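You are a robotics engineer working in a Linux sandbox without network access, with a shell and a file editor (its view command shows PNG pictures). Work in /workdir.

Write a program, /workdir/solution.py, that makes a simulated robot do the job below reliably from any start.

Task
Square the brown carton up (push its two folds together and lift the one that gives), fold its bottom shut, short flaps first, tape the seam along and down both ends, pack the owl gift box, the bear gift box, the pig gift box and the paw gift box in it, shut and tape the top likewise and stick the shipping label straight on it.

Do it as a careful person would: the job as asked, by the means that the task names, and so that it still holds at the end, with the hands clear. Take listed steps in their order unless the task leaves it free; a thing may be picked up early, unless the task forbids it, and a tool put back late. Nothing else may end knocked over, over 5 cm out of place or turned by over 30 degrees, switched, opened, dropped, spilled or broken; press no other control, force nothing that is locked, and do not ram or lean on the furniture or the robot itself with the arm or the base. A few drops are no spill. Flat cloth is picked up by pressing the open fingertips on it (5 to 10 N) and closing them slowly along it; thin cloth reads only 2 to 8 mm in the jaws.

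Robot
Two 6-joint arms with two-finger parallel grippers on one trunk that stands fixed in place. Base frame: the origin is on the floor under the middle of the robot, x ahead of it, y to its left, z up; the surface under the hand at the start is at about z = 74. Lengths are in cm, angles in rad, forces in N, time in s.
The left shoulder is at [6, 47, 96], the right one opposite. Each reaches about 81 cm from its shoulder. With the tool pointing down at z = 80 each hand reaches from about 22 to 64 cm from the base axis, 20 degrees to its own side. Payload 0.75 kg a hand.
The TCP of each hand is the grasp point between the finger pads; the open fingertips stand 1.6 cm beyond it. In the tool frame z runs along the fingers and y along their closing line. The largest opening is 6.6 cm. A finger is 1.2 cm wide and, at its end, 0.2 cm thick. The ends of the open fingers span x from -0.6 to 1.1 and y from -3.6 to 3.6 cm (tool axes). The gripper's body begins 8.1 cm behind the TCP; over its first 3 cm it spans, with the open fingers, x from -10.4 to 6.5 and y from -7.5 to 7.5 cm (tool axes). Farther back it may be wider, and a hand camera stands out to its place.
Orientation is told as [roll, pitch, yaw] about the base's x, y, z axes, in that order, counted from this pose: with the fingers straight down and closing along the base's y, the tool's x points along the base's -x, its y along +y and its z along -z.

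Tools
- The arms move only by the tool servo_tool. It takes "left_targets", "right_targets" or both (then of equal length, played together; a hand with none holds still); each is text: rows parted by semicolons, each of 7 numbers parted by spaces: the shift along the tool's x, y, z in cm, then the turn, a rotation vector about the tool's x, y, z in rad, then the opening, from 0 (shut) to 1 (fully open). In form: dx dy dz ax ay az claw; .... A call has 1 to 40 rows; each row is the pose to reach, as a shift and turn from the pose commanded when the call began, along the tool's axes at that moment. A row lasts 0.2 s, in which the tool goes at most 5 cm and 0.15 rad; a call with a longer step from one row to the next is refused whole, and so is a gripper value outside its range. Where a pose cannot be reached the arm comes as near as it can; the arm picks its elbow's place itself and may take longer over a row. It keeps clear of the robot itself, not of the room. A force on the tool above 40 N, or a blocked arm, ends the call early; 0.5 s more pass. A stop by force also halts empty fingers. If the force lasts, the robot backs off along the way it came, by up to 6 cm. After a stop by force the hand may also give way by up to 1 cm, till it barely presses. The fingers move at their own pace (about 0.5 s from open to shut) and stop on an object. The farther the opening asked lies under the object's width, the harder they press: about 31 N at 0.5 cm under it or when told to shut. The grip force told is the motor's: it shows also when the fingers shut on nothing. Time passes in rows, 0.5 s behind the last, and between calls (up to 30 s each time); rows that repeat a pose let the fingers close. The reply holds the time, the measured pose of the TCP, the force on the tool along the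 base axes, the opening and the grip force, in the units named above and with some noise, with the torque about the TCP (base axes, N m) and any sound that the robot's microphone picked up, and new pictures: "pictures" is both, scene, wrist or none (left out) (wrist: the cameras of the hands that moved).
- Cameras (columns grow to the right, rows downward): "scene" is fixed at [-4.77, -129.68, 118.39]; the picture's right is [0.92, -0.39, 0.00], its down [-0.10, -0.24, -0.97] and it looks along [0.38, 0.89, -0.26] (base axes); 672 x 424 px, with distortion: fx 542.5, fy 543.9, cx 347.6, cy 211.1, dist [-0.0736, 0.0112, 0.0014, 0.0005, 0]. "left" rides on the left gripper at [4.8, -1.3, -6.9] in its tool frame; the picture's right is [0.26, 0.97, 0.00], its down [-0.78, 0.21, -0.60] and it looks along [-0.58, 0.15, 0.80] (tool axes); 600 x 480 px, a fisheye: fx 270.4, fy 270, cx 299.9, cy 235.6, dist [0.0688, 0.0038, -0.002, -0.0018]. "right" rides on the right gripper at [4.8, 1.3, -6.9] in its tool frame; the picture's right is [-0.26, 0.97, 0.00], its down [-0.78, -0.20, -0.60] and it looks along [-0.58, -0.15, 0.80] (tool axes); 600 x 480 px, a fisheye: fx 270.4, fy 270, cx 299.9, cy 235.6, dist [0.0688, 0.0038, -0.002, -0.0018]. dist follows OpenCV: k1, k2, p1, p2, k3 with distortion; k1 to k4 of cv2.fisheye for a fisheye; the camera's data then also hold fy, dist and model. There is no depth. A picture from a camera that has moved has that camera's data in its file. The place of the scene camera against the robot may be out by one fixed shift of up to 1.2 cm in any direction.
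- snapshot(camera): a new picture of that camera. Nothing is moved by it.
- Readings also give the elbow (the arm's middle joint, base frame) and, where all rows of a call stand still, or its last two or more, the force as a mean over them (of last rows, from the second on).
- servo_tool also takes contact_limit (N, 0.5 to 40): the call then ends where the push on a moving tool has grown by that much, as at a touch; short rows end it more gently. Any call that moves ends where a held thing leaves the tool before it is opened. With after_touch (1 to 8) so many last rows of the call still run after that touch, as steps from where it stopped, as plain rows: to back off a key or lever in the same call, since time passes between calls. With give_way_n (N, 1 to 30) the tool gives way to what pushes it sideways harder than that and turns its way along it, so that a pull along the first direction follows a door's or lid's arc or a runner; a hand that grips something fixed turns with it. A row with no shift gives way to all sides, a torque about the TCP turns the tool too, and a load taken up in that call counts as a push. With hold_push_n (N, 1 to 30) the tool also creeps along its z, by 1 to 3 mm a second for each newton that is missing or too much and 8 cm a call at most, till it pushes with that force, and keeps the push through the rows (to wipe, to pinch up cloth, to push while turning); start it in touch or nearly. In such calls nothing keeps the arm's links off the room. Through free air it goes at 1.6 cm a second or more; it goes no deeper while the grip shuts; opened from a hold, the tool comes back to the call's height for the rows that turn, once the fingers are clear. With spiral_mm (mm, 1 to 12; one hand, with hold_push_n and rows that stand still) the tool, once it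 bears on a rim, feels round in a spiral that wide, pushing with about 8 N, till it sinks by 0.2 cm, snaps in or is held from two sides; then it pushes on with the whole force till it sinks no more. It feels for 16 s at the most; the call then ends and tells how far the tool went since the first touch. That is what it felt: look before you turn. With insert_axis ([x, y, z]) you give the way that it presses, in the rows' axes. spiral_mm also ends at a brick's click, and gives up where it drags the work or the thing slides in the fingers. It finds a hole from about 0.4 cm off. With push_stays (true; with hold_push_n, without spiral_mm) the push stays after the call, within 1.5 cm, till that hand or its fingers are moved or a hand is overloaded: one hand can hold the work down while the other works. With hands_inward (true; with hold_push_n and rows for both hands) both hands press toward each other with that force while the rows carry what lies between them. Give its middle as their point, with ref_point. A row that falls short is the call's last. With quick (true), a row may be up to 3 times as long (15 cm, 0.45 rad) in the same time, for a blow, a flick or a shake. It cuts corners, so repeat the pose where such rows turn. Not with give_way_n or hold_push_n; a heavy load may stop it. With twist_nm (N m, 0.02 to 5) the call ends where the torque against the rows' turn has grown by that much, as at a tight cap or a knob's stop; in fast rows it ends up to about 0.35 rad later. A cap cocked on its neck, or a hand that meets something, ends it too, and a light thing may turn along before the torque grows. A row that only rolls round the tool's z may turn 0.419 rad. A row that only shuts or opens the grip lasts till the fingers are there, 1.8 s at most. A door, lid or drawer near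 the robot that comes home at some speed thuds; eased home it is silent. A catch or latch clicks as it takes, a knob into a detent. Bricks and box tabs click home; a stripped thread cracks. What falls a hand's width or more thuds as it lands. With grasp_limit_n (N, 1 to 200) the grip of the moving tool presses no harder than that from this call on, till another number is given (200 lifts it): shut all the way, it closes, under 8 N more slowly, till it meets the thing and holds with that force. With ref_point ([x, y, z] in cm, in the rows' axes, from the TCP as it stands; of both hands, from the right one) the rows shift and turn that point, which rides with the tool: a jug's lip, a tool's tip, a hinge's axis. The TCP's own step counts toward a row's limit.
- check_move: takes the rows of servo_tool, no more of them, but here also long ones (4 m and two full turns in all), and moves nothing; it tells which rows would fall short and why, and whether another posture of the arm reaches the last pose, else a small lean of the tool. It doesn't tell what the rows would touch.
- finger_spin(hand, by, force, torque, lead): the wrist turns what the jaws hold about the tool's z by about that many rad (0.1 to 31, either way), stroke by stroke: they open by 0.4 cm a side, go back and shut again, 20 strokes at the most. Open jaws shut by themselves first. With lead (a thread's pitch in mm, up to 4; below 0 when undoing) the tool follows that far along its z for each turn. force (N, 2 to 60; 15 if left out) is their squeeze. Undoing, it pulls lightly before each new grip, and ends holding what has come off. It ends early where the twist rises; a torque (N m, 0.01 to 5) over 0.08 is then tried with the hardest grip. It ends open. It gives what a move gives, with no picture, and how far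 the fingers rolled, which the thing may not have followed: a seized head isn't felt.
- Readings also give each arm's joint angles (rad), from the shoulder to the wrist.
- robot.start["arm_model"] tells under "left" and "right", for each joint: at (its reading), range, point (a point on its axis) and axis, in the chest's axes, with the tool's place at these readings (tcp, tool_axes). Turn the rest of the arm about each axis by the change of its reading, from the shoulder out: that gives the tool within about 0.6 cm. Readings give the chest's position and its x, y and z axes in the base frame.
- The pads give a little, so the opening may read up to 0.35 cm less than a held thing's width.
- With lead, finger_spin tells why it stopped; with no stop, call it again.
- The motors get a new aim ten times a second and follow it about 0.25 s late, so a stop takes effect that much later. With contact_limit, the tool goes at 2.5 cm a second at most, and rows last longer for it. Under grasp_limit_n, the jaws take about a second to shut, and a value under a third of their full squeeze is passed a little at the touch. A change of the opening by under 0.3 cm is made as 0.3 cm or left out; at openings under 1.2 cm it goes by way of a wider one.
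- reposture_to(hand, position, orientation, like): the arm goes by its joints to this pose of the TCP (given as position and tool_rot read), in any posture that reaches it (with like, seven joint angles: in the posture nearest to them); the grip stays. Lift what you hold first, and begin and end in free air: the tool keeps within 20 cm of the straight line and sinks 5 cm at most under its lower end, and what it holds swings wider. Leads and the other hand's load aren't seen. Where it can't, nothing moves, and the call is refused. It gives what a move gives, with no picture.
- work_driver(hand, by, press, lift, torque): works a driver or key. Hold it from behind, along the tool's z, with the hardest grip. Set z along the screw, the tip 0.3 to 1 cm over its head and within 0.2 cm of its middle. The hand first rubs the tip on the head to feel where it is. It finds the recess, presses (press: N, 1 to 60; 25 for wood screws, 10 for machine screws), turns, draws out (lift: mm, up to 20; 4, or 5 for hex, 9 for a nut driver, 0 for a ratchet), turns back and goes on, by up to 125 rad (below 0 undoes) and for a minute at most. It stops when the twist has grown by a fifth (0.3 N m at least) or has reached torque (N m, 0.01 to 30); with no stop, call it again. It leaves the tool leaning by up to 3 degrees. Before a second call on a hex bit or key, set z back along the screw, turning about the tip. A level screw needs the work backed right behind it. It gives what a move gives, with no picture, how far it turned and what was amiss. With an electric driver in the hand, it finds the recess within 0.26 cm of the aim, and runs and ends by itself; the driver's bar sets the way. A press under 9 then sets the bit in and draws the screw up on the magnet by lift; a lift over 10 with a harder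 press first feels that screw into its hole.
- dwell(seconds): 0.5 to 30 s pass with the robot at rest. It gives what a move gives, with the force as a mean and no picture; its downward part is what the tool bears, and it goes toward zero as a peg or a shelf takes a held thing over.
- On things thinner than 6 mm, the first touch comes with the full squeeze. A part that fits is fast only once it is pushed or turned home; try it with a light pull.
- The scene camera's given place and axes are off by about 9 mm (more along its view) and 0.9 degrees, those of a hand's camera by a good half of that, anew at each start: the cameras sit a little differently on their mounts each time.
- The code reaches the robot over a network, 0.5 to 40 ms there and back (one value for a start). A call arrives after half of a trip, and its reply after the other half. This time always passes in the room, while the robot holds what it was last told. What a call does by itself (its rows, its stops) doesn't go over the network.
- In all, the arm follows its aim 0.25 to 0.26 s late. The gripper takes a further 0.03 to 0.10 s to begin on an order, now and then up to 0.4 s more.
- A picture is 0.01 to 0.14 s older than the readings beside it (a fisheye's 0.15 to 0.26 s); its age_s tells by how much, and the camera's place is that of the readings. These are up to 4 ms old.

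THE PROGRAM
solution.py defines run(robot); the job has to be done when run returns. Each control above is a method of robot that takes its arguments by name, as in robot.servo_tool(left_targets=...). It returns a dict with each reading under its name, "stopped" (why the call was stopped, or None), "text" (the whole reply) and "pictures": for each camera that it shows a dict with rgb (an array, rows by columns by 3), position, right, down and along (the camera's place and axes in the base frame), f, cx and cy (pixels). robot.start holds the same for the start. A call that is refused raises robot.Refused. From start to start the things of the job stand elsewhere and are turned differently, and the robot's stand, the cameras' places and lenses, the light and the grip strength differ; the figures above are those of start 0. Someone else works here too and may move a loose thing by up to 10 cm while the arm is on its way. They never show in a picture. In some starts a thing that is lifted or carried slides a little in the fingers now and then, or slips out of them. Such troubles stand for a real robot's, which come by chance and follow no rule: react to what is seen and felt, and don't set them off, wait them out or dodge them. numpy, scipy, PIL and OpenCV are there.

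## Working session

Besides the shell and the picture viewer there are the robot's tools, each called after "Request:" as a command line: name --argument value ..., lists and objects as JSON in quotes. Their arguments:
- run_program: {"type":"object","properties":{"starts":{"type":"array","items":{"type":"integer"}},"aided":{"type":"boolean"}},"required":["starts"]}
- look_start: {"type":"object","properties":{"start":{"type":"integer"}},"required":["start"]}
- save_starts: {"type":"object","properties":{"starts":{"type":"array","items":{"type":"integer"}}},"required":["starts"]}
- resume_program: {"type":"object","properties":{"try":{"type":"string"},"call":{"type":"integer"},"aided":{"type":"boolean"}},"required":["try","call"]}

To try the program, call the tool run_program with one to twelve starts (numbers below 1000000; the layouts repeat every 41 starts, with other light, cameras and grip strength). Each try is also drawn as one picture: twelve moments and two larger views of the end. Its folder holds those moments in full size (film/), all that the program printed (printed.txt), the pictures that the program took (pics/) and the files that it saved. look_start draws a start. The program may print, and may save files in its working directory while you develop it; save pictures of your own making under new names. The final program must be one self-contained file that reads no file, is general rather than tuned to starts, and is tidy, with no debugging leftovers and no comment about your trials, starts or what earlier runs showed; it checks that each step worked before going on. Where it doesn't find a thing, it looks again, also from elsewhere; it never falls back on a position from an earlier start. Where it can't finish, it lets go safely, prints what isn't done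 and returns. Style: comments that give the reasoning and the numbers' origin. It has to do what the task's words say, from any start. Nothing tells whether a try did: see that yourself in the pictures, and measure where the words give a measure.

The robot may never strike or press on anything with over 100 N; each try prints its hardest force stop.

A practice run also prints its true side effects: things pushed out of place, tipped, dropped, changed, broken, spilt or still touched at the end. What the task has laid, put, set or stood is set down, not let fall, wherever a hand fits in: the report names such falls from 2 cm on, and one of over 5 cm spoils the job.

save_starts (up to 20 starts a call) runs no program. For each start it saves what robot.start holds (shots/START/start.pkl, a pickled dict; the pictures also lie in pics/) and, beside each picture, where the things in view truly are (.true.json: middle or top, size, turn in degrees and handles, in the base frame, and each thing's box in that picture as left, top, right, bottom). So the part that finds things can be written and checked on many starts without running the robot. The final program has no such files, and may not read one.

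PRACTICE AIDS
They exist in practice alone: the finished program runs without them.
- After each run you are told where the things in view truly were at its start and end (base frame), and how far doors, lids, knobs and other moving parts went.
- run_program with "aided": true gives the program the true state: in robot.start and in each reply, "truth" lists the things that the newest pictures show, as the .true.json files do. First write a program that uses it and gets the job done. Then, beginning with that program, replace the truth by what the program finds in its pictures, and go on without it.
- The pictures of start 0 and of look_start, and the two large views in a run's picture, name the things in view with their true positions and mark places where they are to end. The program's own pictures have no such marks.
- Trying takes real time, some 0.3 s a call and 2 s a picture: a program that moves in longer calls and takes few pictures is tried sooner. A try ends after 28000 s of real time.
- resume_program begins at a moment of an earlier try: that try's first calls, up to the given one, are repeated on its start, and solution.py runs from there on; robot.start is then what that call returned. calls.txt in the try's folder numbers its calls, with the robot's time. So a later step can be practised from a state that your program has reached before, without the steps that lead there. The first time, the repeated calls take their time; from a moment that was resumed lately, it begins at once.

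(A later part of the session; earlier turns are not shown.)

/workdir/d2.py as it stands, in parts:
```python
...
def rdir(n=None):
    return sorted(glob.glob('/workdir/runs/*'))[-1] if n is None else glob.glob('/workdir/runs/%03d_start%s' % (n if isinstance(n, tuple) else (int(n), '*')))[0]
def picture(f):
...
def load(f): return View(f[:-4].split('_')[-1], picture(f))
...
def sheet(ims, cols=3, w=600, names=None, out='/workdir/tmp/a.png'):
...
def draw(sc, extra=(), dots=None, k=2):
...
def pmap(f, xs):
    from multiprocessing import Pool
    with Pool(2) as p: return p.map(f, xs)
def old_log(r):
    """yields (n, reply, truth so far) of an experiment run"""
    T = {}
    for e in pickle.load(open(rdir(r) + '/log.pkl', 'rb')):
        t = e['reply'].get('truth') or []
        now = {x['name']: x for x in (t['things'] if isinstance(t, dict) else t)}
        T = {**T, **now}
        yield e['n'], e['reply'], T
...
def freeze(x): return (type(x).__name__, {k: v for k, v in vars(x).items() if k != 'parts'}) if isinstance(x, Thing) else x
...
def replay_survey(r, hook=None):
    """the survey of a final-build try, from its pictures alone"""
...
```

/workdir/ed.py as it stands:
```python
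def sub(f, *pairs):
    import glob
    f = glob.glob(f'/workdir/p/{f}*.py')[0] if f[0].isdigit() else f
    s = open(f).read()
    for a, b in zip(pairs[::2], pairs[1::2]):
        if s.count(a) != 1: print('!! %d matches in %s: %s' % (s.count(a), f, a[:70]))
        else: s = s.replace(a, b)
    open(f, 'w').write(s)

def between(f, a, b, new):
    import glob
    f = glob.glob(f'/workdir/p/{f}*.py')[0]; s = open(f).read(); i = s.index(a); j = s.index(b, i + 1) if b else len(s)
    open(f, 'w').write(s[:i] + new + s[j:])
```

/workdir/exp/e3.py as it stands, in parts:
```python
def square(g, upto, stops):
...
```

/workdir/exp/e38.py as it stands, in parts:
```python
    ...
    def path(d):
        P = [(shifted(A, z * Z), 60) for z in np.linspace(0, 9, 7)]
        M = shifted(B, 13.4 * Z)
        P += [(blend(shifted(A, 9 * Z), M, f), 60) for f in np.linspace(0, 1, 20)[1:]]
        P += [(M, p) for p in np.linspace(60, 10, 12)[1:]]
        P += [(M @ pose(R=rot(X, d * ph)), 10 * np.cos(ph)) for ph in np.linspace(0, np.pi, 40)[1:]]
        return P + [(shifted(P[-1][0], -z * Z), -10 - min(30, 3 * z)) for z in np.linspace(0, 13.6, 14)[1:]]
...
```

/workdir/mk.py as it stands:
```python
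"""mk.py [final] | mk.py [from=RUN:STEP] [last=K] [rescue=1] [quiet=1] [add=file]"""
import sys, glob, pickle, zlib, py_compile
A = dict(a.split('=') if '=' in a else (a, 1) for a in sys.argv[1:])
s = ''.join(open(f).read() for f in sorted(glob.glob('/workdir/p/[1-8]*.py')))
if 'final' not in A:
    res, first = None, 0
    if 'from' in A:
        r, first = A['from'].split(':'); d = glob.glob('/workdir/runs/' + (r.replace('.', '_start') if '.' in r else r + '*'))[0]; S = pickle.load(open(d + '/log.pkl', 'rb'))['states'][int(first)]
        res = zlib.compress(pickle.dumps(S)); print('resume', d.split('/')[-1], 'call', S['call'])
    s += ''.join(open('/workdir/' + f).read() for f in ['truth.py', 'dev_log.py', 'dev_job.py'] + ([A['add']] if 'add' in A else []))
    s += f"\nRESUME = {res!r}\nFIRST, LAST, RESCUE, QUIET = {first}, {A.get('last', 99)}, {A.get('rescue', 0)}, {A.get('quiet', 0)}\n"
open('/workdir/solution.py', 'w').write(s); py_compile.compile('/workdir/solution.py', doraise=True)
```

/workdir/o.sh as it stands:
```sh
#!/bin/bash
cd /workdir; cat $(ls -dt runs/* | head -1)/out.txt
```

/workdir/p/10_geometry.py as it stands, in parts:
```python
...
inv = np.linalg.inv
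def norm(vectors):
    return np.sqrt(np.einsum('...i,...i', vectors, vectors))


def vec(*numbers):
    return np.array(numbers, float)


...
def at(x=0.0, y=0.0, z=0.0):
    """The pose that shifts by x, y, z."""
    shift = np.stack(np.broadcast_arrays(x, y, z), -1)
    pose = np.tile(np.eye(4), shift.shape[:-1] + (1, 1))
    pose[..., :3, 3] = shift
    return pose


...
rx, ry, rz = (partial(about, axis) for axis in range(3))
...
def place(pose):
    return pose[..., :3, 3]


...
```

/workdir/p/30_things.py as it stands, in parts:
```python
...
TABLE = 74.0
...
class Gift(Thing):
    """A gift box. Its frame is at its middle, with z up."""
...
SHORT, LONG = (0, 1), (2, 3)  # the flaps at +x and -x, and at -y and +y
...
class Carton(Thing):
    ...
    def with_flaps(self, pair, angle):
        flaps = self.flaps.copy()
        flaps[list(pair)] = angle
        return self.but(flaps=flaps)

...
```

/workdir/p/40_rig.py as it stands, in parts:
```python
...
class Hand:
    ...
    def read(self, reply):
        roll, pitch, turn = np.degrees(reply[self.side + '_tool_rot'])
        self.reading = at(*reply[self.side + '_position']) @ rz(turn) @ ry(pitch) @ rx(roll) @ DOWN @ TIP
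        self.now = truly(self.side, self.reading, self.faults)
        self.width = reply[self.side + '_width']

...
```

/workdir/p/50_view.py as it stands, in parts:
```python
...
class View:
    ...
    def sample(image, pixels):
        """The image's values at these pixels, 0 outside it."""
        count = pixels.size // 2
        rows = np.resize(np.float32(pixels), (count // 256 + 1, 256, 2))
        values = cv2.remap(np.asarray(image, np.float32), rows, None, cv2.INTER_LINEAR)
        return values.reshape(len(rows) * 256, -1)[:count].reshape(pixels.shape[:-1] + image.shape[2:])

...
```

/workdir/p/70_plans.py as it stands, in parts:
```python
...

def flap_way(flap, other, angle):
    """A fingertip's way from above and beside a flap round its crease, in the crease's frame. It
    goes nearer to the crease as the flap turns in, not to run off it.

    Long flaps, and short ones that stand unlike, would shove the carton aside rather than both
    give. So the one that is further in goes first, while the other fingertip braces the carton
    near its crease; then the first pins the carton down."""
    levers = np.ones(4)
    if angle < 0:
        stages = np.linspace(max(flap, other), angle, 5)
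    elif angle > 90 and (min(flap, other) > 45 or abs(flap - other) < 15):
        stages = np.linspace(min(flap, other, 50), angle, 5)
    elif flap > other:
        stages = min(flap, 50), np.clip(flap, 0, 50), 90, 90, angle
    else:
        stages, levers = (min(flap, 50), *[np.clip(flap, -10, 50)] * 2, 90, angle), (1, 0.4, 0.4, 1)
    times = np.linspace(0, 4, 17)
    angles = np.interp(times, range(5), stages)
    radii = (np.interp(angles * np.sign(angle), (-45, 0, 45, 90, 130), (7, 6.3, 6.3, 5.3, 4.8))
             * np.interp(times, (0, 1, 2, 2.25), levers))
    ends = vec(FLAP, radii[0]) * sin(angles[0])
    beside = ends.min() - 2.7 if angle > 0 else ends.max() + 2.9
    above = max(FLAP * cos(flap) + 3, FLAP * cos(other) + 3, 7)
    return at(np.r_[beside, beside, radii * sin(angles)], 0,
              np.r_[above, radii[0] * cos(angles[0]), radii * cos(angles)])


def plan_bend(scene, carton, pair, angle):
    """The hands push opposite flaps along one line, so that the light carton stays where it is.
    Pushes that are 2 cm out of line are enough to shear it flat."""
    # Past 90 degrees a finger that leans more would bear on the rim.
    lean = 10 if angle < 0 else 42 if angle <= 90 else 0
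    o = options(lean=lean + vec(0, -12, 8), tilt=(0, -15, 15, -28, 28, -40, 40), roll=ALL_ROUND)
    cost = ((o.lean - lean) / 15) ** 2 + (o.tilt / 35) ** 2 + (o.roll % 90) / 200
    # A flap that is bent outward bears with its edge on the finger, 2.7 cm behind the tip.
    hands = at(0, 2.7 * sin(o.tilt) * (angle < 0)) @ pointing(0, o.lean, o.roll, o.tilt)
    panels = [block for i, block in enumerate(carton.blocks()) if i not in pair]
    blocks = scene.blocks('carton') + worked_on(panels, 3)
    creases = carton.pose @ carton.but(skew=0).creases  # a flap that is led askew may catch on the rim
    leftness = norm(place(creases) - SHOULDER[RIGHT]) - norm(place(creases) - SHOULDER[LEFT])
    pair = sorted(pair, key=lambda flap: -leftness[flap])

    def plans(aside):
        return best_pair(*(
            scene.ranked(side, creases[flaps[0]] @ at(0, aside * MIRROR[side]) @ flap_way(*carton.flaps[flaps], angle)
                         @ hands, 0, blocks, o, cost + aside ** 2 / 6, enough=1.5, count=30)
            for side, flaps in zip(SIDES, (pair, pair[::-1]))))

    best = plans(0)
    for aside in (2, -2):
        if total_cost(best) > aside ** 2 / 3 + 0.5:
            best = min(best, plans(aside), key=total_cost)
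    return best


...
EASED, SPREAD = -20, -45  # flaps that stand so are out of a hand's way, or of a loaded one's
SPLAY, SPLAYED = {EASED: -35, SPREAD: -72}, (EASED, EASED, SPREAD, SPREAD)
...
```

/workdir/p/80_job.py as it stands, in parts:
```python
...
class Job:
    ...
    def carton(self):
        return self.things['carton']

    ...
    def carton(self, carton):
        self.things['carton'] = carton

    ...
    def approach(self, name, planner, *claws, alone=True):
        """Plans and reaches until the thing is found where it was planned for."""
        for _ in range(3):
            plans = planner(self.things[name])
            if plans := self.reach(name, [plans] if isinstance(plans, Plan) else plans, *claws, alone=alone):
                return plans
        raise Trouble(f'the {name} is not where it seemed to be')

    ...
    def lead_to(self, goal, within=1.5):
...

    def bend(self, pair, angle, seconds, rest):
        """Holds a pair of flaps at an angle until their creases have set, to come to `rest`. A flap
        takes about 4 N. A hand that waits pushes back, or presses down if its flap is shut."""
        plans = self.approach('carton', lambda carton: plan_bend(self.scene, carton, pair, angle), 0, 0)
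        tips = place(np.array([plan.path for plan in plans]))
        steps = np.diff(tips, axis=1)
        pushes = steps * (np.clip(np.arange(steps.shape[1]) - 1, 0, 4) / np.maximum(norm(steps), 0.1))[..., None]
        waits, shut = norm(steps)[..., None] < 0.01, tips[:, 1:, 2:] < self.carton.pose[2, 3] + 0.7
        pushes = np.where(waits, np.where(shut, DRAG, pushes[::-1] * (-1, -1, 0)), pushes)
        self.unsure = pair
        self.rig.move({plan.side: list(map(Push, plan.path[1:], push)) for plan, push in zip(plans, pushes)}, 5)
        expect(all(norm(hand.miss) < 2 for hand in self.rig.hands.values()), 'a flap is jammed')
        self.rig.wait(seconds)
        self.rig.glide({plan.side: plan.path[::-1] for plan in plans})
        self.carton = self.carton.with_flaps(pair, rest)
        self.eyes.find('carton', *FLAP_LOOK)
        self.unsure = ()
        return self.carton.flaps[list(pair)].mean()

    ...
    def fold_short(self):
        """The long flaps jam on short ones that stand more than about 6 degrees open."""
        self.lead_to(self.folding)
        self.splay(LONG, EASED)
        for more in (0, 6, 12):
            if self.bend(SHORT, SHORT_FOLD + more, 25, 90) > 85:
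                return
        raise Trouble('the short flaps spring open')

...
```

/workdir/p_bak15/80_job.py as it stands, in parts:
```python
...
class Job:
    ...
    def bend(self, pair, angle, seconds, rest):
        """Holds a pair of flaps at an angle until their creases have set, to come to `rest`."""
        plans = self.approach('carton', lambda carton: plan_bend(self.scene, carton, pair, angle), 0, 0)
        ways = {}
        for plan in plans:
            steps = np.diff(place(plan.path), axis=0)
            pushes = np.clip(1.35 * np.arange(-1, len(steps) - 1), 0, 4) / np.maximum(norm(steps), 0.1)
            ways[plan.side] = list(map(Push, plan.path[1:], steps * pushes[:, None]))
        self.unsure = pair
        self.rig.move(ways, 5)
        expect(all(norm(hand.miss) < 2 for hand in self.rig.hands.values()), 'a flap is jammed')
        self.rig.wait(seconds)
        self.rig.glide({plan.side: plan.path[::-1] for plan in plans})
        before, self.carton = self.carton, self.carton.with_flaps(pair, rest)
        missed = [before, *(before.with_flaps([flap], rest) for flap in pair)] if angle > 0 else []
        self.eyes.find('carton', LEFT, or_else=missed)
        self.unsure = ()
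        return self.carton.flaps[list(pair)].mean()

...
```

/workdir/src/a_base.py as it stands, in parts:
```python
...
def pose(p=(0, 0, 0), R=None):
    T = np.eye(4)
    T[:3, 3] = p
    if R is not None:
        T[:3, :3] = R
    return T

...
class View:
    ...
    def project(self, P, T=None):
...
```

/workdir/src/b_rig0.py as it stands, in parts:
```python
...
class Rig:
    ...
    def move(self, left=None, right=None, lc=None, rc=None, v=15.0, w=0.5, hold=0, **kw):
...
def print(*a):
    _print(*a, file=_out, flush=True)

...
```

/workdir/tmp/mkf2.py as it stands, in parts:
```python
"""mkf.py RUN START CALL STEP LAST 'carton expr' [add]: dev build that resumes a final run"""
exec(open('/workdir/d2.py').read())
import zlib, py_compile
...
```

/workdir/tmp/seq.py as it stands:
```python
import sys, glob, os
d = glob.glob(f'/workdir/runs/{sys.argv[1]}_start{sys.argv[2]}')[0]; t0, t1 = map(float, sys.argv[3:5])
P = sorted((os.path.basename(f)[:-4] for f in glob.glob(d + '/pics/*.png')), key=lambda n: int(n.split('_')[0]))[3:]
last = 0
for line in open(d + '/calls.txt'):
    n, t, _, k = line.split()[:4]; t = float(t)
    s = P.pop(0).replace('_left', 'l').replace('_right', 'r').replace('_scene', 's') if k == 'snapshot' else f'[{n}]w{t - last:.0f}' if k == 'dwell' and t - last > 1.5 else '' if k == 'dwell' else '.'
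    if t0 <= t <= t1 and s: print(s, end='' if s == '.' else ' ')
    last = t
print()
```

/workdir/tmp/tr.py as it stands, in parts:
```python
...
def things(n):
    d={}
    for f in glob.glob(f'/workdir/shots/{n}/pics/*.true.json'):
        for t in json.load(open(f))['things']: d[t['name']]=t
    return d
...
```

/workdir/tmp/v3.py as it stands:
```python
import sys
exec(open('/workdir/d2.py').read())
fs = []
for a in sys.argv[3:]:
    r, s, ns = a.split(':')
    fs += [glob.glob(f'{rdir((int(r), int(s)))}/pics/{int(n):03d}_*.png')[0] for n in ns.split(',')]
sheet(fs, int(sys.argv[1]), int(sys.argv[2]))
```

```bash
cd /workdir && ./o.sh | cut -c1-200 | sed 's/ m \[[^]]*\]//g'; grep -n "^STIFFNESS\|^FRICTION\|^SAG" -B2 p/40_rig.py; sed -n '/def glide/,/def grip/p' p/40_rig.py
```

```text
 1444 == 15 fold the long top flaps
 1445 #0 BAD carton ls 1.08 err [-0.6 -0.6  0.  -0.7] [ 0 -9  3 -1  3] true [ 36.2  -9.4  84.2 142.5] [  2  98  94 -48 -44]
 1455 #1 see carton lrs 1.02 err [-0.6 -0.3 -0.1 -0.2] [ 0  0 -1  2  2] true [ 36.2  -9.4  84.2 142.5] [  2  98  94 -48 -44]
 1458  r6 [ 36.2  -9.4 142.5] [  2  98  94 -48 -44] [  0.1 -15.2   4.5] [ 0.3 16.1  4.7]
 1460  r9 [ 36.2  -9.5 142.1] [  2  98  94 -47 -40] [  0.1 -13.4   4.2] [ 0.2 13.5  4.7]
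 1461  r12 [ 35.4 -10.8 142.5] [  2  98  94 -46 -14] [  0.  -13.3   4.4] [ 0.4 10.2  5.4]
 1462  r15 [ 33.9 -13.  142.6] [  2  98  94 -55  26] [  0.1 -14.1   3.3] [0.5 5.7 5.9]
 1463  r18 [ 33.6 -13.4 142.3] [  2  98  94 -62  42] [  0.  -14.5   2.4] [0.5 3.2 5.7]
 1464  r21 [ 30.9 -16.6 146.3] [  2  98  94 -61  13] [  0.1 -14.6   2.5] [ 0.1 -3.4  4.9]
 1466  r24 [ 30.9 -16.6 146.3] [  2  98  94 -48  26] [  0.1 -15.    2.1] [ 0.  -5.4  3.8]
 1467  r27 [ 30.7 -19.3 136.3] [  2  98  94 -48  54] [  4.1 -17.9   1.2] [ 2.  -8.1  0.9]
 1468  r30 [ 31.  -20.  133.9] [  2  98  94 -48  69] [  5.3 -18.2   2. ] [ 3.6 -7.2 -1.2]
 1469  r33 [ 30.8 -20.  133.7] [  2  98  94 -48  71] [  4.8 -16.5   4.5] [ 3.6 -7.1 -1.8]
 1470  r36 [ 30.8 -20.  133.9] [  2  98  94 -48  71] [  4.7 -14.1   5.1] [ 3.5 -7.  -1.9]
 1472  r39 [ 30.9 -20.  133.7] [  2  97  94 -53  72] [  4.6 -13.9   3.6] [ 3.5 -7.  -1.7]
 1473  r42 [ 30.8 -20.3 133. ] [  2  97  94 -73  73] [  4.6 -15.2   1.1] [ 3.6 -7.1 -1.7]
 1474  r45 [ 30.8 -20.3 133. ] [  2  97  94 -49  73] [  5.2 -13.5  -1.6] [ 3.6 -7.1 -1.7]
 1475  r48 [ 30.8 -20.3 133. ] [  2  97  94 -49  73] [  5.6 -13.3  -2.2] [ 3.6 -7.1 -1.7]
 1476  r51 [ 30.8 -20.3 133. ] [  2  97  94 -49  73] [  5.6 -13.3  -2.2] [ 3.6 -7.1 -1.7]
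 1476 TROUBLE a flap is jammed < fold_long:2427 bend:2404
 1492 real 1561 s, 23 calls, 22 pictures
4-# come from comparing commands with readings, in free air and pressing on the table.
5-
6:FRICTION = vec(0.2, 0.63, 0.4, 0.3, 0.3, 0.3)
7:SAG = vec(0, 0.23, 0.11, 0, 0, 0)
8:STIFFNESS = vec(6000, 24000, 22000, 7800, 3700, 1040)  # N cm for each radian
    def glide(self, ways, speed=8.0):
        """A move that ends in free air, where the hands can be trimmed."""
        self.move(ways, speed)
        for side in ways:
            hand = self.hands[side]
            if not near(hand.aim, hand.now, 1.5, 6):
                hand.trim(1)
                self.move({side: [hand.aim]})
            hand.trim(0.6)

    def grip(self, side, claw, force=200):
```

```bash
cd /workdir && cat > tmp/st.py <<'EOF'
exec(open('/workdir/d2.py').read())
import re
rows = []
for d in sorted(glob.glob('/workdir/runs/*'), key=lambda d: int(os.path.basename(d).split('_')[0])):
    r = int(os.path.basename(d).split('_')[0])
    if r < 75 or r > 112 or not os.path.exists(d + '/log.pkl'): continue
    try: L = pickle.load(open(d + '/log.pkl', 'rb'))
    except Exception: continue
    cs = [(l['t'], l['true'][1], len(l['views'])) for l in L.get('looks', []) if l['name'] == 'carton' and l['true'] and l['true'][0] == 'Carton']
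    for (t, a, nv), (t2, b, _) in zip(cs, cs[1:]):
        fa, fb = a['flaps'], b['flaps']
        if nv != 3 or a['pose'][2, 2] < .9: continue
        mv = (inv(a['pose']) @ b['pose'])[:2, 3]; top = a['pose'][2, 3] < 88
        if max(fa[:2]) < 10 and max(fa[2:]) < -8 and (not top or min(fa[:2]) < -8): kind = 'short'
        elif min(fa[:2]) > 70 and max(fa[2:]) < 0: kind = 'long'
        else: continue
        rows.append((kind, top, os.path.basename(d).replace('_start', '.'), a['skew'], mv, fb))
for kind, top in itertools.product(('short', 'long'), (False, True)):
    R = [r for r in rows if r[:2] == (kind, top)]; i = kind == 'long'
    print(kind, 'top' if top else 'bottom', len(R), 'shift', sorted(round(float(r[4][int(i)]), 1) for r in R))
    if (kind, top) == ('short', False): print(' skew', sorted(round(r[3]) for r in R))
    print(' failed', [(r[2], round(r[3]), r[5].round().tolist()) for r in R if r[5][2 * i:2 * i + 2].min() < (80, 40)[int(i)]])
EOF
OMP_NUM_THREADS=1 python3 tmp/st.py
```

```text
short bottom 29 shift [-0.2, -0.2, -0.2, -0.2, -0.2, -0.1, -0.1, -0.1, 0.0, 0.0, 0.0, -0.0, -0.0, -0.0, 0.0, 0.1, 0.1, 0.1, 0.1, 0.1, 0.1, 0.1, 0.1, 0.2, 0.3, 0.3, 0.5, 2.4, 7.8]
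 skew [0, 1, 1, 1, 1, 1, 2, 2, 4, 4, 5, 5, 5, 5, 5, 5, 5, 5, 6, 6, 6, 6, 6, 7, 7, 8, 8, 9, 9]
 failed [('089.7', 7, [28.0, -20.0, -27.0, -16.0]), ('102.15', 6, [38.0, 9.0, -23.0, -19.0])]
short top 25 shift [0.0, 0.0, 0.0, 0.0, 0.0, 0.0, 0.0, 0.0, 0.0, 0.0, -0.0, 0.0, -0.0, 0.0, 0.0, 0.1, 0.1, 0.1, 0.1, 0.1, 0.1, 0.1, 0.2, 0.2, 0.4]
 failed []
long bottom 31 shift [-0.6, -0.4, -0.4, -0.4, -0.3, -0.3, -0.3, -0.3, -0.2, -0.2, -0.2, -0.1, -0.1, -0.1, -0.1, -0.1, -0.1, -0.0, -0.0, -0.0, -0.0, 0.0, 0.1, 0.1, 0.2, 0.2, 0.3, 0.3, 0.3, 0.4, 0.4]
 failed [('077.0', -1, [93.0, 92.0, -0.0, -0.0])]
long top 26 shift [-1.0, -1.0, -0.8, -0.8, -0.7, -0.7, -0.7, -0.7, -0.7, -0.7, -0.6, -0.5, -0.4, -0.4, -0.4, -0.4, -0.2, -0.2, -0.1, -0.1, 0.0, 0.1, 0.3, 0.3, 0.4, 2.7]
 failed [('078.0', 0, [95.0, 95.0, -26.0, 24.0])]
```

```bash
cd /workdir && cat > tmp/e.py <<'EOF'
from ed import *
old70 = open('p_bak15/70_plans.py').read(); old80 = open('p_bak15/80_job.py').read()
way = old70[old70.index('def flap_way'):old70.index('def plan_bend')]
between('70', 'def flap_way', 'def plan_bend', way)
sub('70', '''    # A flap that is bent outward bears with its edge on the finger, 2.7 cm behind the tip.
    hands = at(0, 2.7 * sin''', '''    # A flap that is bent outward bears with its edge on the finger, 1.7 cm behind the tip.
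    hands = at(0, 1.7 * sin''')
between('80', '    def bend(', '        self.unsure = pair', '''    def bend(self, pair, angle, seconds, rest):
        """Holds a pair of flaps at an angle until their creases have set, to come to `rest`. A flap
        takes about 4 N."""
        plans = self.approach('carton', lambda carton: plan_bend(self.scene, carton, pair, angle), 0, 0)
        ways = {}
        for plan in plans:
            steps = np.diff(place(plan.path), axis=0)
            pushes = np.clip(1.35 * np.arange(-1, len(steps) - 1), 0, 4) / np.maximum(norm(steps), 0.1)
            ways[plan.side] = list(map(Push, plan.path[1:], steps * pushes[:, None]))
''')
sub('80', "        self.rig.move({plan.side: list(map(Push, plan.path[1:], push)) for plan, push in zip(plans, pushes)}, 5)\n", "        self.rig.move(ways, 5)\n",
'''        """The long flaps jam on short ones that stand more than about 6 degrees open."""
        self.lead_to(self.folding)
''', '''        """The long flaps jam on short ones that stand more than about 6 degrees open, so these are
        overbent, for which the long ones must make way. Without a floor the carton would shear under
        the first, level part of that push, which is therefore done while they still keep it square."""
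        self.lead_to(self.folding)
        if not self.carton.floored and self.carton.flaps[list(SHORT)].min() < 30:
            self.bend(SHORT, 90, 5, 50)
''')
EOF
PYTHONPATH=. python3 tmp/e.py; sed -n '/^def cheapest/,/^def choose_squaring/p' p/70_plans.py; python3 tmp/seq.py 116 120 130 330; python3 tmp/seq.py 116 120 1200 1400
```

```text
def cheapest(candidates, planner):
    """Of (cost, value) pairs, the value for which the planner's plans add least, with these."""
    lowest, choice = np.inf, None
    for cost, value in sorted(candidates, key=lambda candidate: candidate[0]):
        plans, more = [], iter(planner(value))
        while cost < lowest - 0.3:
            plan = next(more, None)
            if plan is None:
                lowest, choice = cost, (value, plans)
            else:
                plans.append(plan)
                cost += plan.cost
    expect(choice, 'there is no room for the carton on the table')
    return choice


def carton_spots(scene, carton, xs, ys, azimuths, inside):
    """Places where the carton stands clear, with its middle at least `inside` the table's edge."""
    for x, y, azimuth in lattice(xs, ys, azimuths):
        spot = carton.standing(x, y, azimuth)
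        room = scene.gaps(moved(spot.pose, spot.bulk), scene.blocks('carton')).min()
        margin = scene.inside_edge(place(spot.pose)) - inside
        if room > 1 and margin > 0:
            yield max(4 - room, 0) ** 2 / 3 + max(4 - margin, 0) ** 2 / 8, spot


def spots_near(scene, carton, xs, ys, turns, bother):
    x, y, _ = place(carton.pose)
    for cost, spot in carton_spots(scene, carton, x + vec(*xs), y + vec(*ys), yaw(carton.pose) + vec(*turns), 7):
        yield cost + bother + apart(spot.pose, carton.pose)[0] / 8, spot


def taping_plans(scene, carton):
    holds = plan_hold(scene, carton)
    yield from holds
    for hang in (GUN_HANG - 5, GUN_STOP):
        yield plan_tape(scene, carton, gun_grip(hang), holds)


def upright_at(carton, flaps):
    return Carton(None, flaps, floored=True).put_at(carton)


def choose_taping_spot(scene):
    """The gun gets round both ends only if the seam runs from the far right to the near left."""
    def plans(carton):
        yield from taping_plans(scene, upright_at(carton, SPLAYED))
        shut = carton.with_flaps(range(4), 90)
        x, y, _ = place(carton.pose)
        yield plan_turn_over(scene, shut, upright_at(carton, SPLAYED).standing(x, y + 6, 105))
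        yield plan_steady(scene, shut)
        yield from taping_plans(scene, carton)
        for end in (carton.with_flaps(LONG, EASED), upright_at(carton, SPLAYED)):
            yield from plan_bend(scene, end.with_flaps(SHORT, 90), LONG, LONG_FOLD)

    spots = carton_spots(scene, Carton(None), range(32, 49, 2), range(-26, -3, 2), (127, 135, 143, 151), 7.5)
    return cheapest([(cost + (norm(place(spot.pose) - SHOULDER[RIGHT]) / 4 - 11.3) ** 2 / 4, spot)
                     for cost, spot in spots], plans)


def choose_folding_spot(scene, taping):
    """For the short flaps the left hand points straight down, so the taping spot may be too far."""
    def plans(carton):
        for end in (carton.with_flaps(LONG, EASED), upright_at(carton, SPLAYED)):
            yield from plan_bend(scene, end, SHORT, SHORT_FOLD)
            if carton is not taping:
                yield plan_slide(scene, end.with_flaps(SHORT, 90), end.put_at(taping))
        yield from plan_bend(scene, carton, LONG, SPLAY[EASED])

    nearby = spots_near(scene, taping, range(-8, 5, 2), range(0, 15, 2), (0, -15, -30), 3)
    return cheapest([(0, taping), *nearby], plans)


def packing_plans(scene, carton, side):
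    for name in ('paw', 'pig', 'owl', 'bear'):
        yield plan_pack(scene, carton, name, side, pointing(0, PACKING_LEAN) @ PAD)


def choose_packing_spot(scene, taping, side=LEFT):
    """Near enough to the left arm, and where the right one can set the carton down and fetch it."""
    def plans(carton):
        yield from packing_plans(scene, carton, side)
        yield plan_turn_over(scene, taping.with_flaps(range(4), 90), carton)
        yield plan_slide(scene, carton.with_flaps(range(4), 0), carton, LEFT)
        yield plan_slide(scene, carton, upright_at(taping, SPLAYED))
        for pair in (LONG, SHORT):
            yield from plan_bend(scene, carton.with_flaps(pair, 0), pair, SPLAY[SPLAYED[pair[0]]])

    return cheapest(carton_spots(scene, upright_at(taping, SPLAYED), range(28, 47, 2), range(-18, 13, 2),
                                 (85, 95, 105, 115, 125, 135), 5.5), plans)


def choose_squaring_spot(scene, flat, folding):
.097l 098s .101l 102s .105l ....112l ....119l 120s .123l ....130l ....137l 138s .141l ....148l ....154l 155s .158l ....165l .....172r 173s .176r 177s ....183r 184s ..188l 189r 190s .......200r 201s ..205l 206r 207s ...
.582l .585l 586s .589l 590s .593l 594s .597l 598s .601l [566]w2 ..606l 607s .610l 611s .614l [579]w2 ..619l 620s .623l 624s .627l 628s .631l 632s .635l 636s .639l 640s .643l [608]w2 ..648l 649s .652l 653s .656l [621]w2 ..661l 662s .665l 666s .669l 670s .673l 674s .677l 678s .681l 682s .685l 686s [651]w3 ..691l 692s .695l 696s .699l 700s .703l 704s .707l [672]w2 ..
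```

```bash
cd /workdir && cat > tmp/e.py <<'EOF'
from ed import *
sub('70', '''        yield from plan_bend(scene, carton, LONG, SPLAY[EASED])
''', '''        yield from plan_bend(scene, carton, SHORT, 90)
        yield from plan_bend(scene, carton.with_flaps(SHORT, 50), LONG, SPLAY[EASED])
''')
EOF
PYTHONPATH=. python3 tmp/e.py; python3 tmp/seq.py 116 120 1150 1202; python3 tmp/v3.py 4 450 116:120:173,585,586,589,597,601,614,707
```

```text
...551l .554l 555s .558l 559s .562l ....568l 570l 571s .574l 576l 577s ...582l 
```

View /workdir/tmp/a.png

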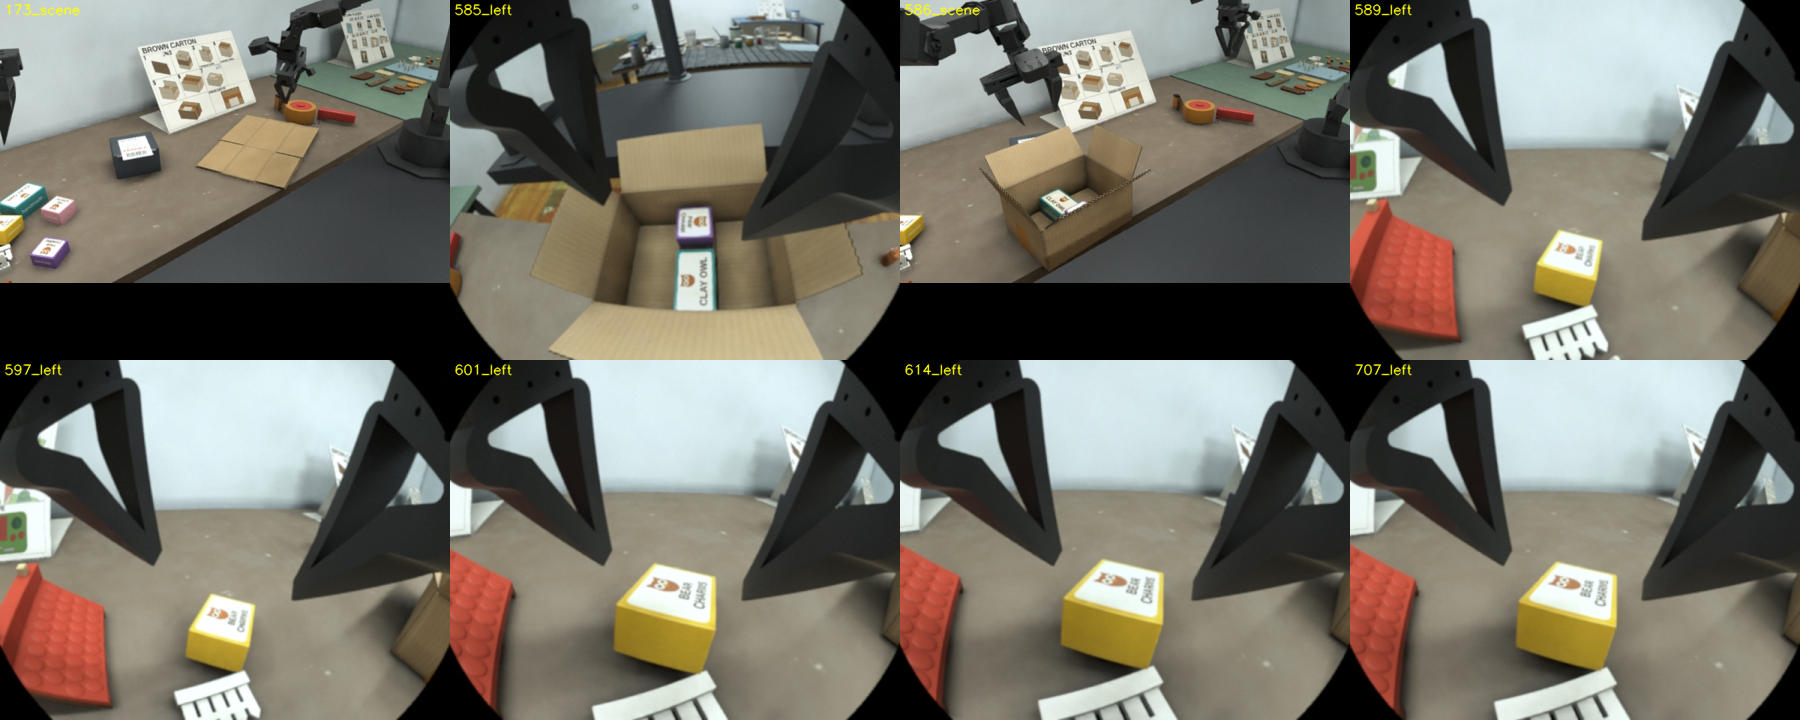

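```bash
cd /workdir && sed -n '/^def map_table/,/^# ----/p' p/5*.py; sed -n '/^class Scene/,/def ranked/p' p/30_things.py; sed -n 55,64p d2.py; sed -n 156,170p d2.py
```

```text
def map_table(scene, views):
    """Finds the table's near edge and where foreign things stand on it.

    A cell is taken if many of the views show another colour than the table's at it or next to it;
    that also finds thin upright things. Lamps of different colours tint the table unevenly, so its
    colour is fitted as a smooth field, to the ground amid the job's things.
    """
    cells = np.dstack([*np.meshgrid(MAP_X, MAP_Y, indexing='ij'), np.full(scene.bare.shape, TABLE)])
    x, y = (cells[..., 0] - 45) / 30, cells[..., 1] / 50
    terms = np.dstack([np.ones_like(x), x, y, x * y / 3, x * x / 3, y * y / 3])
    known = np.vstack([moved(b.pose, filling(b.half + 1, 1.6)) for b in scene.blocks()])
    marks = np.array([place(b.pose) for b in scene.blocks()])
    amid = cv2.fillConvexPoly(np.zeros(x.shape, np.uint8), cv2.convexHull(
        np.int32(2 * (marks[:, [1, 0]] - (MAP_Y[0], MAP_X[0])))), 1) > 0
    near = ndimage.distance_transform_edt(~amid) < 20
    bare, behind, other = (np.zeros(x.shape, bool) for _ in range(3))
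    votes, voters = np.zeros((2, *x.shape))
    for view in views:
        pixels = view.project(cells)
        colour = view.sample(cv2.medianBlur(view.colour, 3), pixels)
        clear = view.sample(view.clear, pixels) > 0.99
        covered = view.sample(view.covered_by(known), pixels) > 0
        if view.camera in SIDES:  # a hand's tilt is too uncertain for flat angles
            clear &= norm(cells - place(view.pose)) < 1.7 * (view.pose[2, 3] - TABLE)
        ground = near & clear & ~covered
        if ground.sum() > 1000:
            scale = vec(0.09, 0.13, 0.6)
            off = colour - terms @ robust_fit(terms[ground], colour[ground],
                                              np.median(colour[ground], 0), scale)
            alike = (norm(off / scale) < 1) & (off[..., 2] < 0.35)
            bare |= clear & ~covered & ndimage.binary_opening(alike, iterations=2)
            other |= clear & ~covered & ~alike
            behind |= clear & covered
            steep = clear & ~covered & (view.camera in SIDES)
            votes += steep & (ndimage.uniform_filter(np.float32(steep & ~alike), 7) > 0.1)
            voters += steep
    patches = ndimage.label(bare | behind | amid)[0]
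    bare &= np.isin(patches, patches[amid])
    first = bare.argmax(0)
    rims = [j for j, i in enumerate(first) if other[max(i - 4, 0):i, j].any() and MAP_X[i] < 40]
    expect(len(rims) > 30, 'the near edge of the table is not seen')
    edge = MAP_X[first[rims]]
    scene.edge = robust_fit(np.vander(MAP_Y[rims], 2), edge, np.percentile(edge, 35), 5.0)
    free = bare | behind | amid | (scene.inside_edge(cells) < 3)
    free = ~ndimage.binary_opening(~free, iterations=2, border_value=1)
    ours = np.min([gap_to_block(balls(cells[:, :, None], 4), block) for block in scene.blocks()], 0) < 0
    free &= (votes <= 0.3 * voters) | ours | amid | (scene.inside_edge(cells) < 4)
    scene.bare = (ndimage.distance_transform_edt(free) - ndimage.distance_transform_edt(~free)) / 2


# ---- Fitting an outline to a picture's edges
class Scene:
    """What is known of the table: the job's things, its near edge, and where else it is bare."""

    def __init__(self):
        self.things = {}
        self.edge = vec(0, 17)  # x = edge[0] * y + edge[1]
        # Distance from the nearest foreign thing. Until the table has been seen it is taken to
        # be covered with them, about 20 cm high.
        self.bare = np.full((len(MAP_X), len(MAP_Y)), -9.0)

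    def blocks(self, *left_out):
        return [block for name, thing in self.things.items() if name not in left_out
                for block in thing.blocks()]

    def without(self, *names, **added):
        scene = Scene()
        scene.edge, scene.bare = self.edge, self.bare
        scene.things = {name: thing for name, thing in self.things.items() if name not in names} | added
        return scene

    def inside_edge(self, points):
        return points[..., 0] - np.polyval(self.edge, points[..., 1])

    def gap_to_foreign(self, bulk):
        """Of foreign things only the ground is known. They are taken to rise from it at 2 in 1,
        which is steeper than the leaflet that leans behind the work."""
        i = np.clip((bulk[..., 0] - MAP_X[0]) * 2, 0, len(MAP_X) - 1).astype(int)
        j = np.clip((bulk[..., 1] - MAP_Y[0]) * 2, 0, len(MAP_Y) - 1).astype(int)
        rise = np.maximum(bulk[..., 2] - TABLE - 2, 0)
        return (0.9 * self.bare[i, j] + 0.45 * rise - bulk[..., 3]).min(-1)

    def gaps(self, bulk, blocks, bare=3.0):
        """Clearances of a set of balls, one for each obstacle, along the last axis."""
        blocks = [TABLE_TOP._replace(bare=bare), *FIXED, *blocks]
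        gaps = [self.gap_to_foreign(bulk), *(gap_to_block(bulk, block) for block in blocks)]
        return np.stack(np.broadcast_arrays(*gaps), -1)

    def ranked(self, side, paths, claw, blocks, choices, cost=0.0, load=NOTHING, beside=NOTHING,
def draw(sc, extra=(), dots=None, k=2):
    im = np.dstack([np.where(sc.bare > 0, 255, 170)] * 3).astype(np.uint8)
    im[MAP_X[:, None] < np.polyval(sc.edge, MAP_Y)] = (200, 220, 255)
    im = cv2.resize(im[::-1, ::-1].copy(), None, fx=k / 2, fy=k / 2, interpolation=cv2.INTER_NEAREST)
    px = lambda P: np.int32(np.c_[(MAP_Y[-1] - P[:, 1]), (MAP_X[-1] - P[:, 0])] * k)
    if dots is not None:
        for p in px(dots): cv2.circle(im, tuple(map(int, p)), 0, (255, 120, 255))
    for col, bl in [((0, 0, 0), sc.blocks())] + [(c, t.blocks()) for c, t in zip([(255, 0, 0), (0, 160, 0), (0, 0, 255), (200, 120, 0)], extra)]:
        for b in bl: cv2.polylines(im, [cv2.convexHull(px(apply(b.pose, lattice(*[(-h, h) for h in b.half]))))], True, col, 1)
    return im
def replay_survey(r, hook=None):
    """the survey of a final-build try, from its pictures alone"""
    S = shot(0)[0]; rig = Rig(SimpleNamespace(start=S), Scene()); E = Eyes(rig); fs = pics_of(r)
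    mount = {s: inv(rig.hands[s].reading) @ View(s, S['pictures'][s]).pose for s in SIDES}
    def put(s, pose): h = rig.hands[s]; h.reading = pose; h.now = h.aim = truly(s, pose, h.faults)
    for s, f in zip(SIDES, fs): put(s, load(f).pose @ inv(mount[s]))
    fs = fs[3:]
    def snapshot(camera):
        f = next(f for f in fs if f.endswith(camera + '.png')); fs.remove(f)
        if camera in SIDES: put(camera, load(f).pose @ inv(mount[camera]))
        return {'pictures': {camera: picture(f)}}
    rig.robot.snapshot = snapshot; rig.wait = lambda s: 0; rig.travel = lambda *a: 0; rig.rest = lambda *ss: [put(s, REST[s]) for s in ss]
    if hook: hook(E)
    E.survey(); return E
```

```bash
cd /workdir && cat > tmp/m1.py <<'EOF'
exec(open('/workdir/d2.py').read())
E = replay_survey((116, 120)); sc = E.scene
pickle.dump(([(v.camera, v.rgb, v.pose) for v in E.views]), open('/workdir/tmp/v120.pkl', 'wb'))
pickle.dump((E.mounts, E.casts, {s: h.faults for s, h in E.rig.hands.items()}, {k: freeze(v) for k, v in E.scene.things.items()}, E.scene.edge, E.scene.bare), open('/workdir/tmp/eyes116_120.pkl', 'wb'))
F = [Gift(at(x, y, 76) @ rz(90), (6, .6, 4)) for x, y in ((52, 41), (44.5, 42.5), (36.5, 41))]
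ims = [draw(sc, F, k=4)]
for i, v in enumerate(E.views):
    p = v.project(np.array([[52., 41, 74]]))
    if v.sample(v.clear, p)[0] > .5:
        print(i, v.camera, place(v.pose).round(), 'ratio', (norm(vec(52, 41, 74) - place(v.pose)) / (v.pose[2, 3] - TABLE)).round(2))
        u, w = np.int32(p[0]); ims.append(np.ascontiguousarray(np.pad(v.rgb, ((100, 100), (100, 100), (0, 0)))[w + 40:w + 160, u + 25:u + 175]))
sheet(ims[:12], 4, 420)
EOF
OMP_NUM_THREADS=1 OPENBLAS_NUM_THREADS=1 python3 tmp/m1.py
```

```text
3 left [ 41.  30. 113.] ratio 1.08
4 left [ 33.  16. 113.] ratio 1.28
10 right [ 27. -11.  91.] ratio 3.58
13 right [ 44. -18.  95.] ratio 3.0
15 right [ 55. -52.  97.] ratio 4.12
24 left [42.  2. 95.] ratio 2.16
```

View /workdir/tmp/a.png

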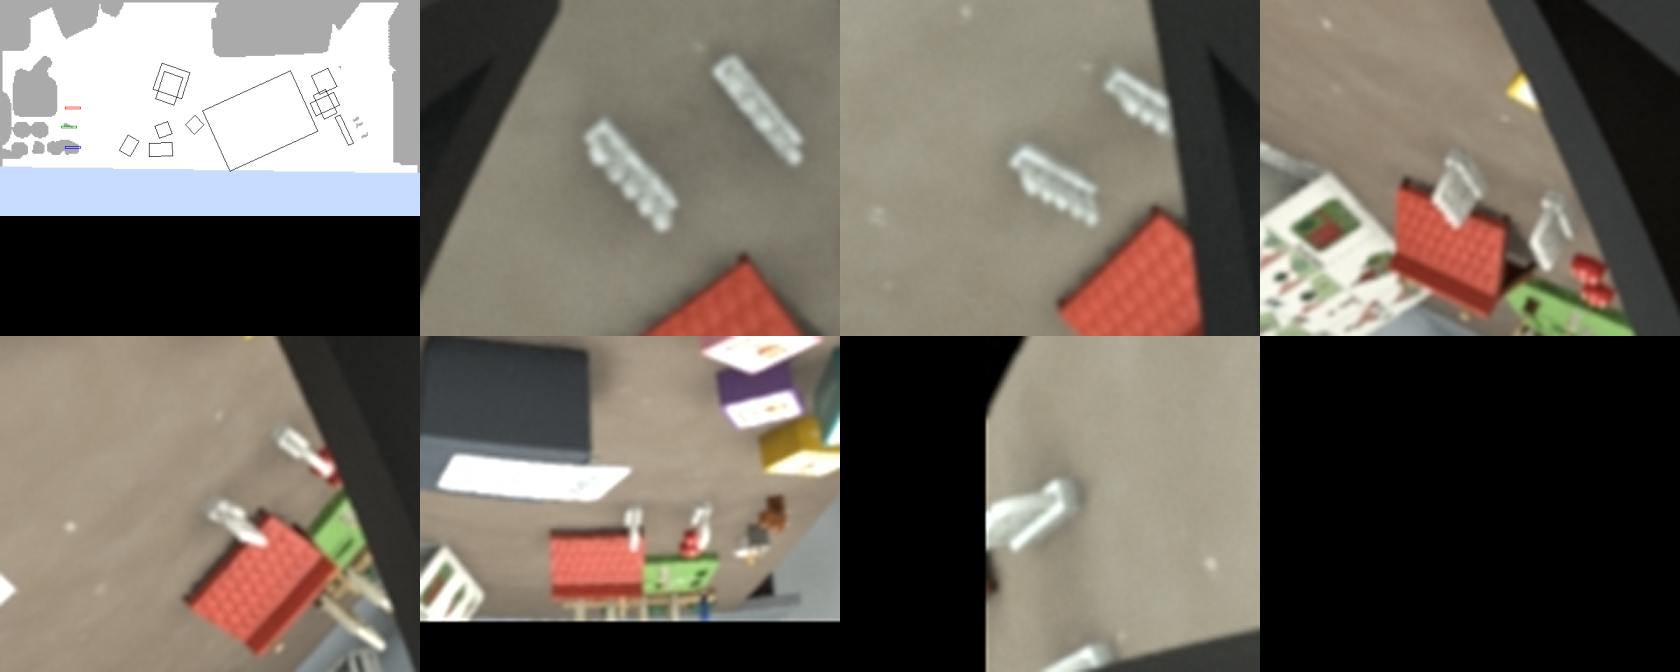

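```bash
cd /workdir && cat > tmp/m2.py <<'EOF'
exec(open('/workdir/d2.py').read())
def f(r):
    o = f'/workdir/tmp/sv{r[0]}_{r[1]}.pkl'
    if os.path.exists(o): return
    E = replay_survey(r)
    pickle.dump(([{k: x for k, x in vars(v).items() if k in ('camera', 'rgb', 'pose', 'clear', 'colour') or np.size(x) < 100} for v in E.views], {k: freeze(v) for k, v in E.scene.things.items()}), open(o, 'wb'))
pmap(f, [tuple(map(int, os.path.basename(d).split('_start'))) for r in sys.argv[1:] for d in sorted(glob.glob(f'/workdir/runs/{r}_*'))])
EOF
export OMP_NUM_THREADS=1 OPENBLAS_NUM_THREADS=1; python3 dry.py "[34,16,38,27]" 0.5 6; nohup nice python3 tmp/m2.py 116 108 > tmp/m2.log 2>&1 &
cd /workdir; python3 mk.py last=6; sed -n '/^class View/,/def project/p' p/50_view.py
```

```text
34lF cpu74: 
16l cpu65: bend/l 0.4 reach@3
38l cpu66: bend/l 0.4 reach@3
27lF cpu100: 
class View:
    """One picture and its camera, whose frame has x to the right, y down and z ahead."""

    def __init__(self, camera, picture, arms=NOTHING):
        self.camera, self.rgb = camera, np.asarray(picture['rgb'])
        u, _, vt = np.linalg.svd(np.column_stack([picture[k] for k in ('right', 'down', 'along')]))
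        self.pose = at(*picture['position'])
        self.pose[:3, :3] = u @ vt
        self.focal = vec(picture['f'], picture.get('fy', picture['f']))
        self.centre = vec(picture['cx'], picture['cy'])
        # Either kind of lens as a table: a ray's angle from the axis, and its radius in the picture.
        k = vec(*picture.get('dist', [0] * 5))
        if picture.get('model') == 'fisheye':
            self.angles = np.linspace(0, 1.5, 300)
            self.radii = self.angles * np.polyval([*k[::-1], 1], self.angles ** 2)
        else:
            self.angles = np.linspace(0, 0.95, 300)
            self.radii = np.tan(self.angles) * np.polyval([k[1], k[0], 1], np.tan(self.angles) ** 2)
        self.clear = ~self.hidden_by(arms)

    @property
    @lru_cache(maxsize=3)
    def colour(self):
        """Red and blue against green, and brightness. In logarithms, shade changes only the last."""
        r, g, b = np.moveaxis(np.log(cv2.GaussianBlur(np.float32(self.rgb), (0, 0), 0.8) + 8), -1, 0)
        return np.dstack([r - g, b - g, (r + g + b) / 3])

    @property
    @lru_cache(maxsize=3)
    def slopes(self):
        """The colour's change from pixel to pixel, scaled so that 1 stands well out of the grain."""
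        slopes = np.array(np.gradient(self.colour * np.float32((1.5, 1.5, 1)), axis=(1, 0)))
        return slopes / max(1.5 * np.median(norm(slopes)[:, self.clear]), 0.012)

    def project(self, points, pose=None):
```

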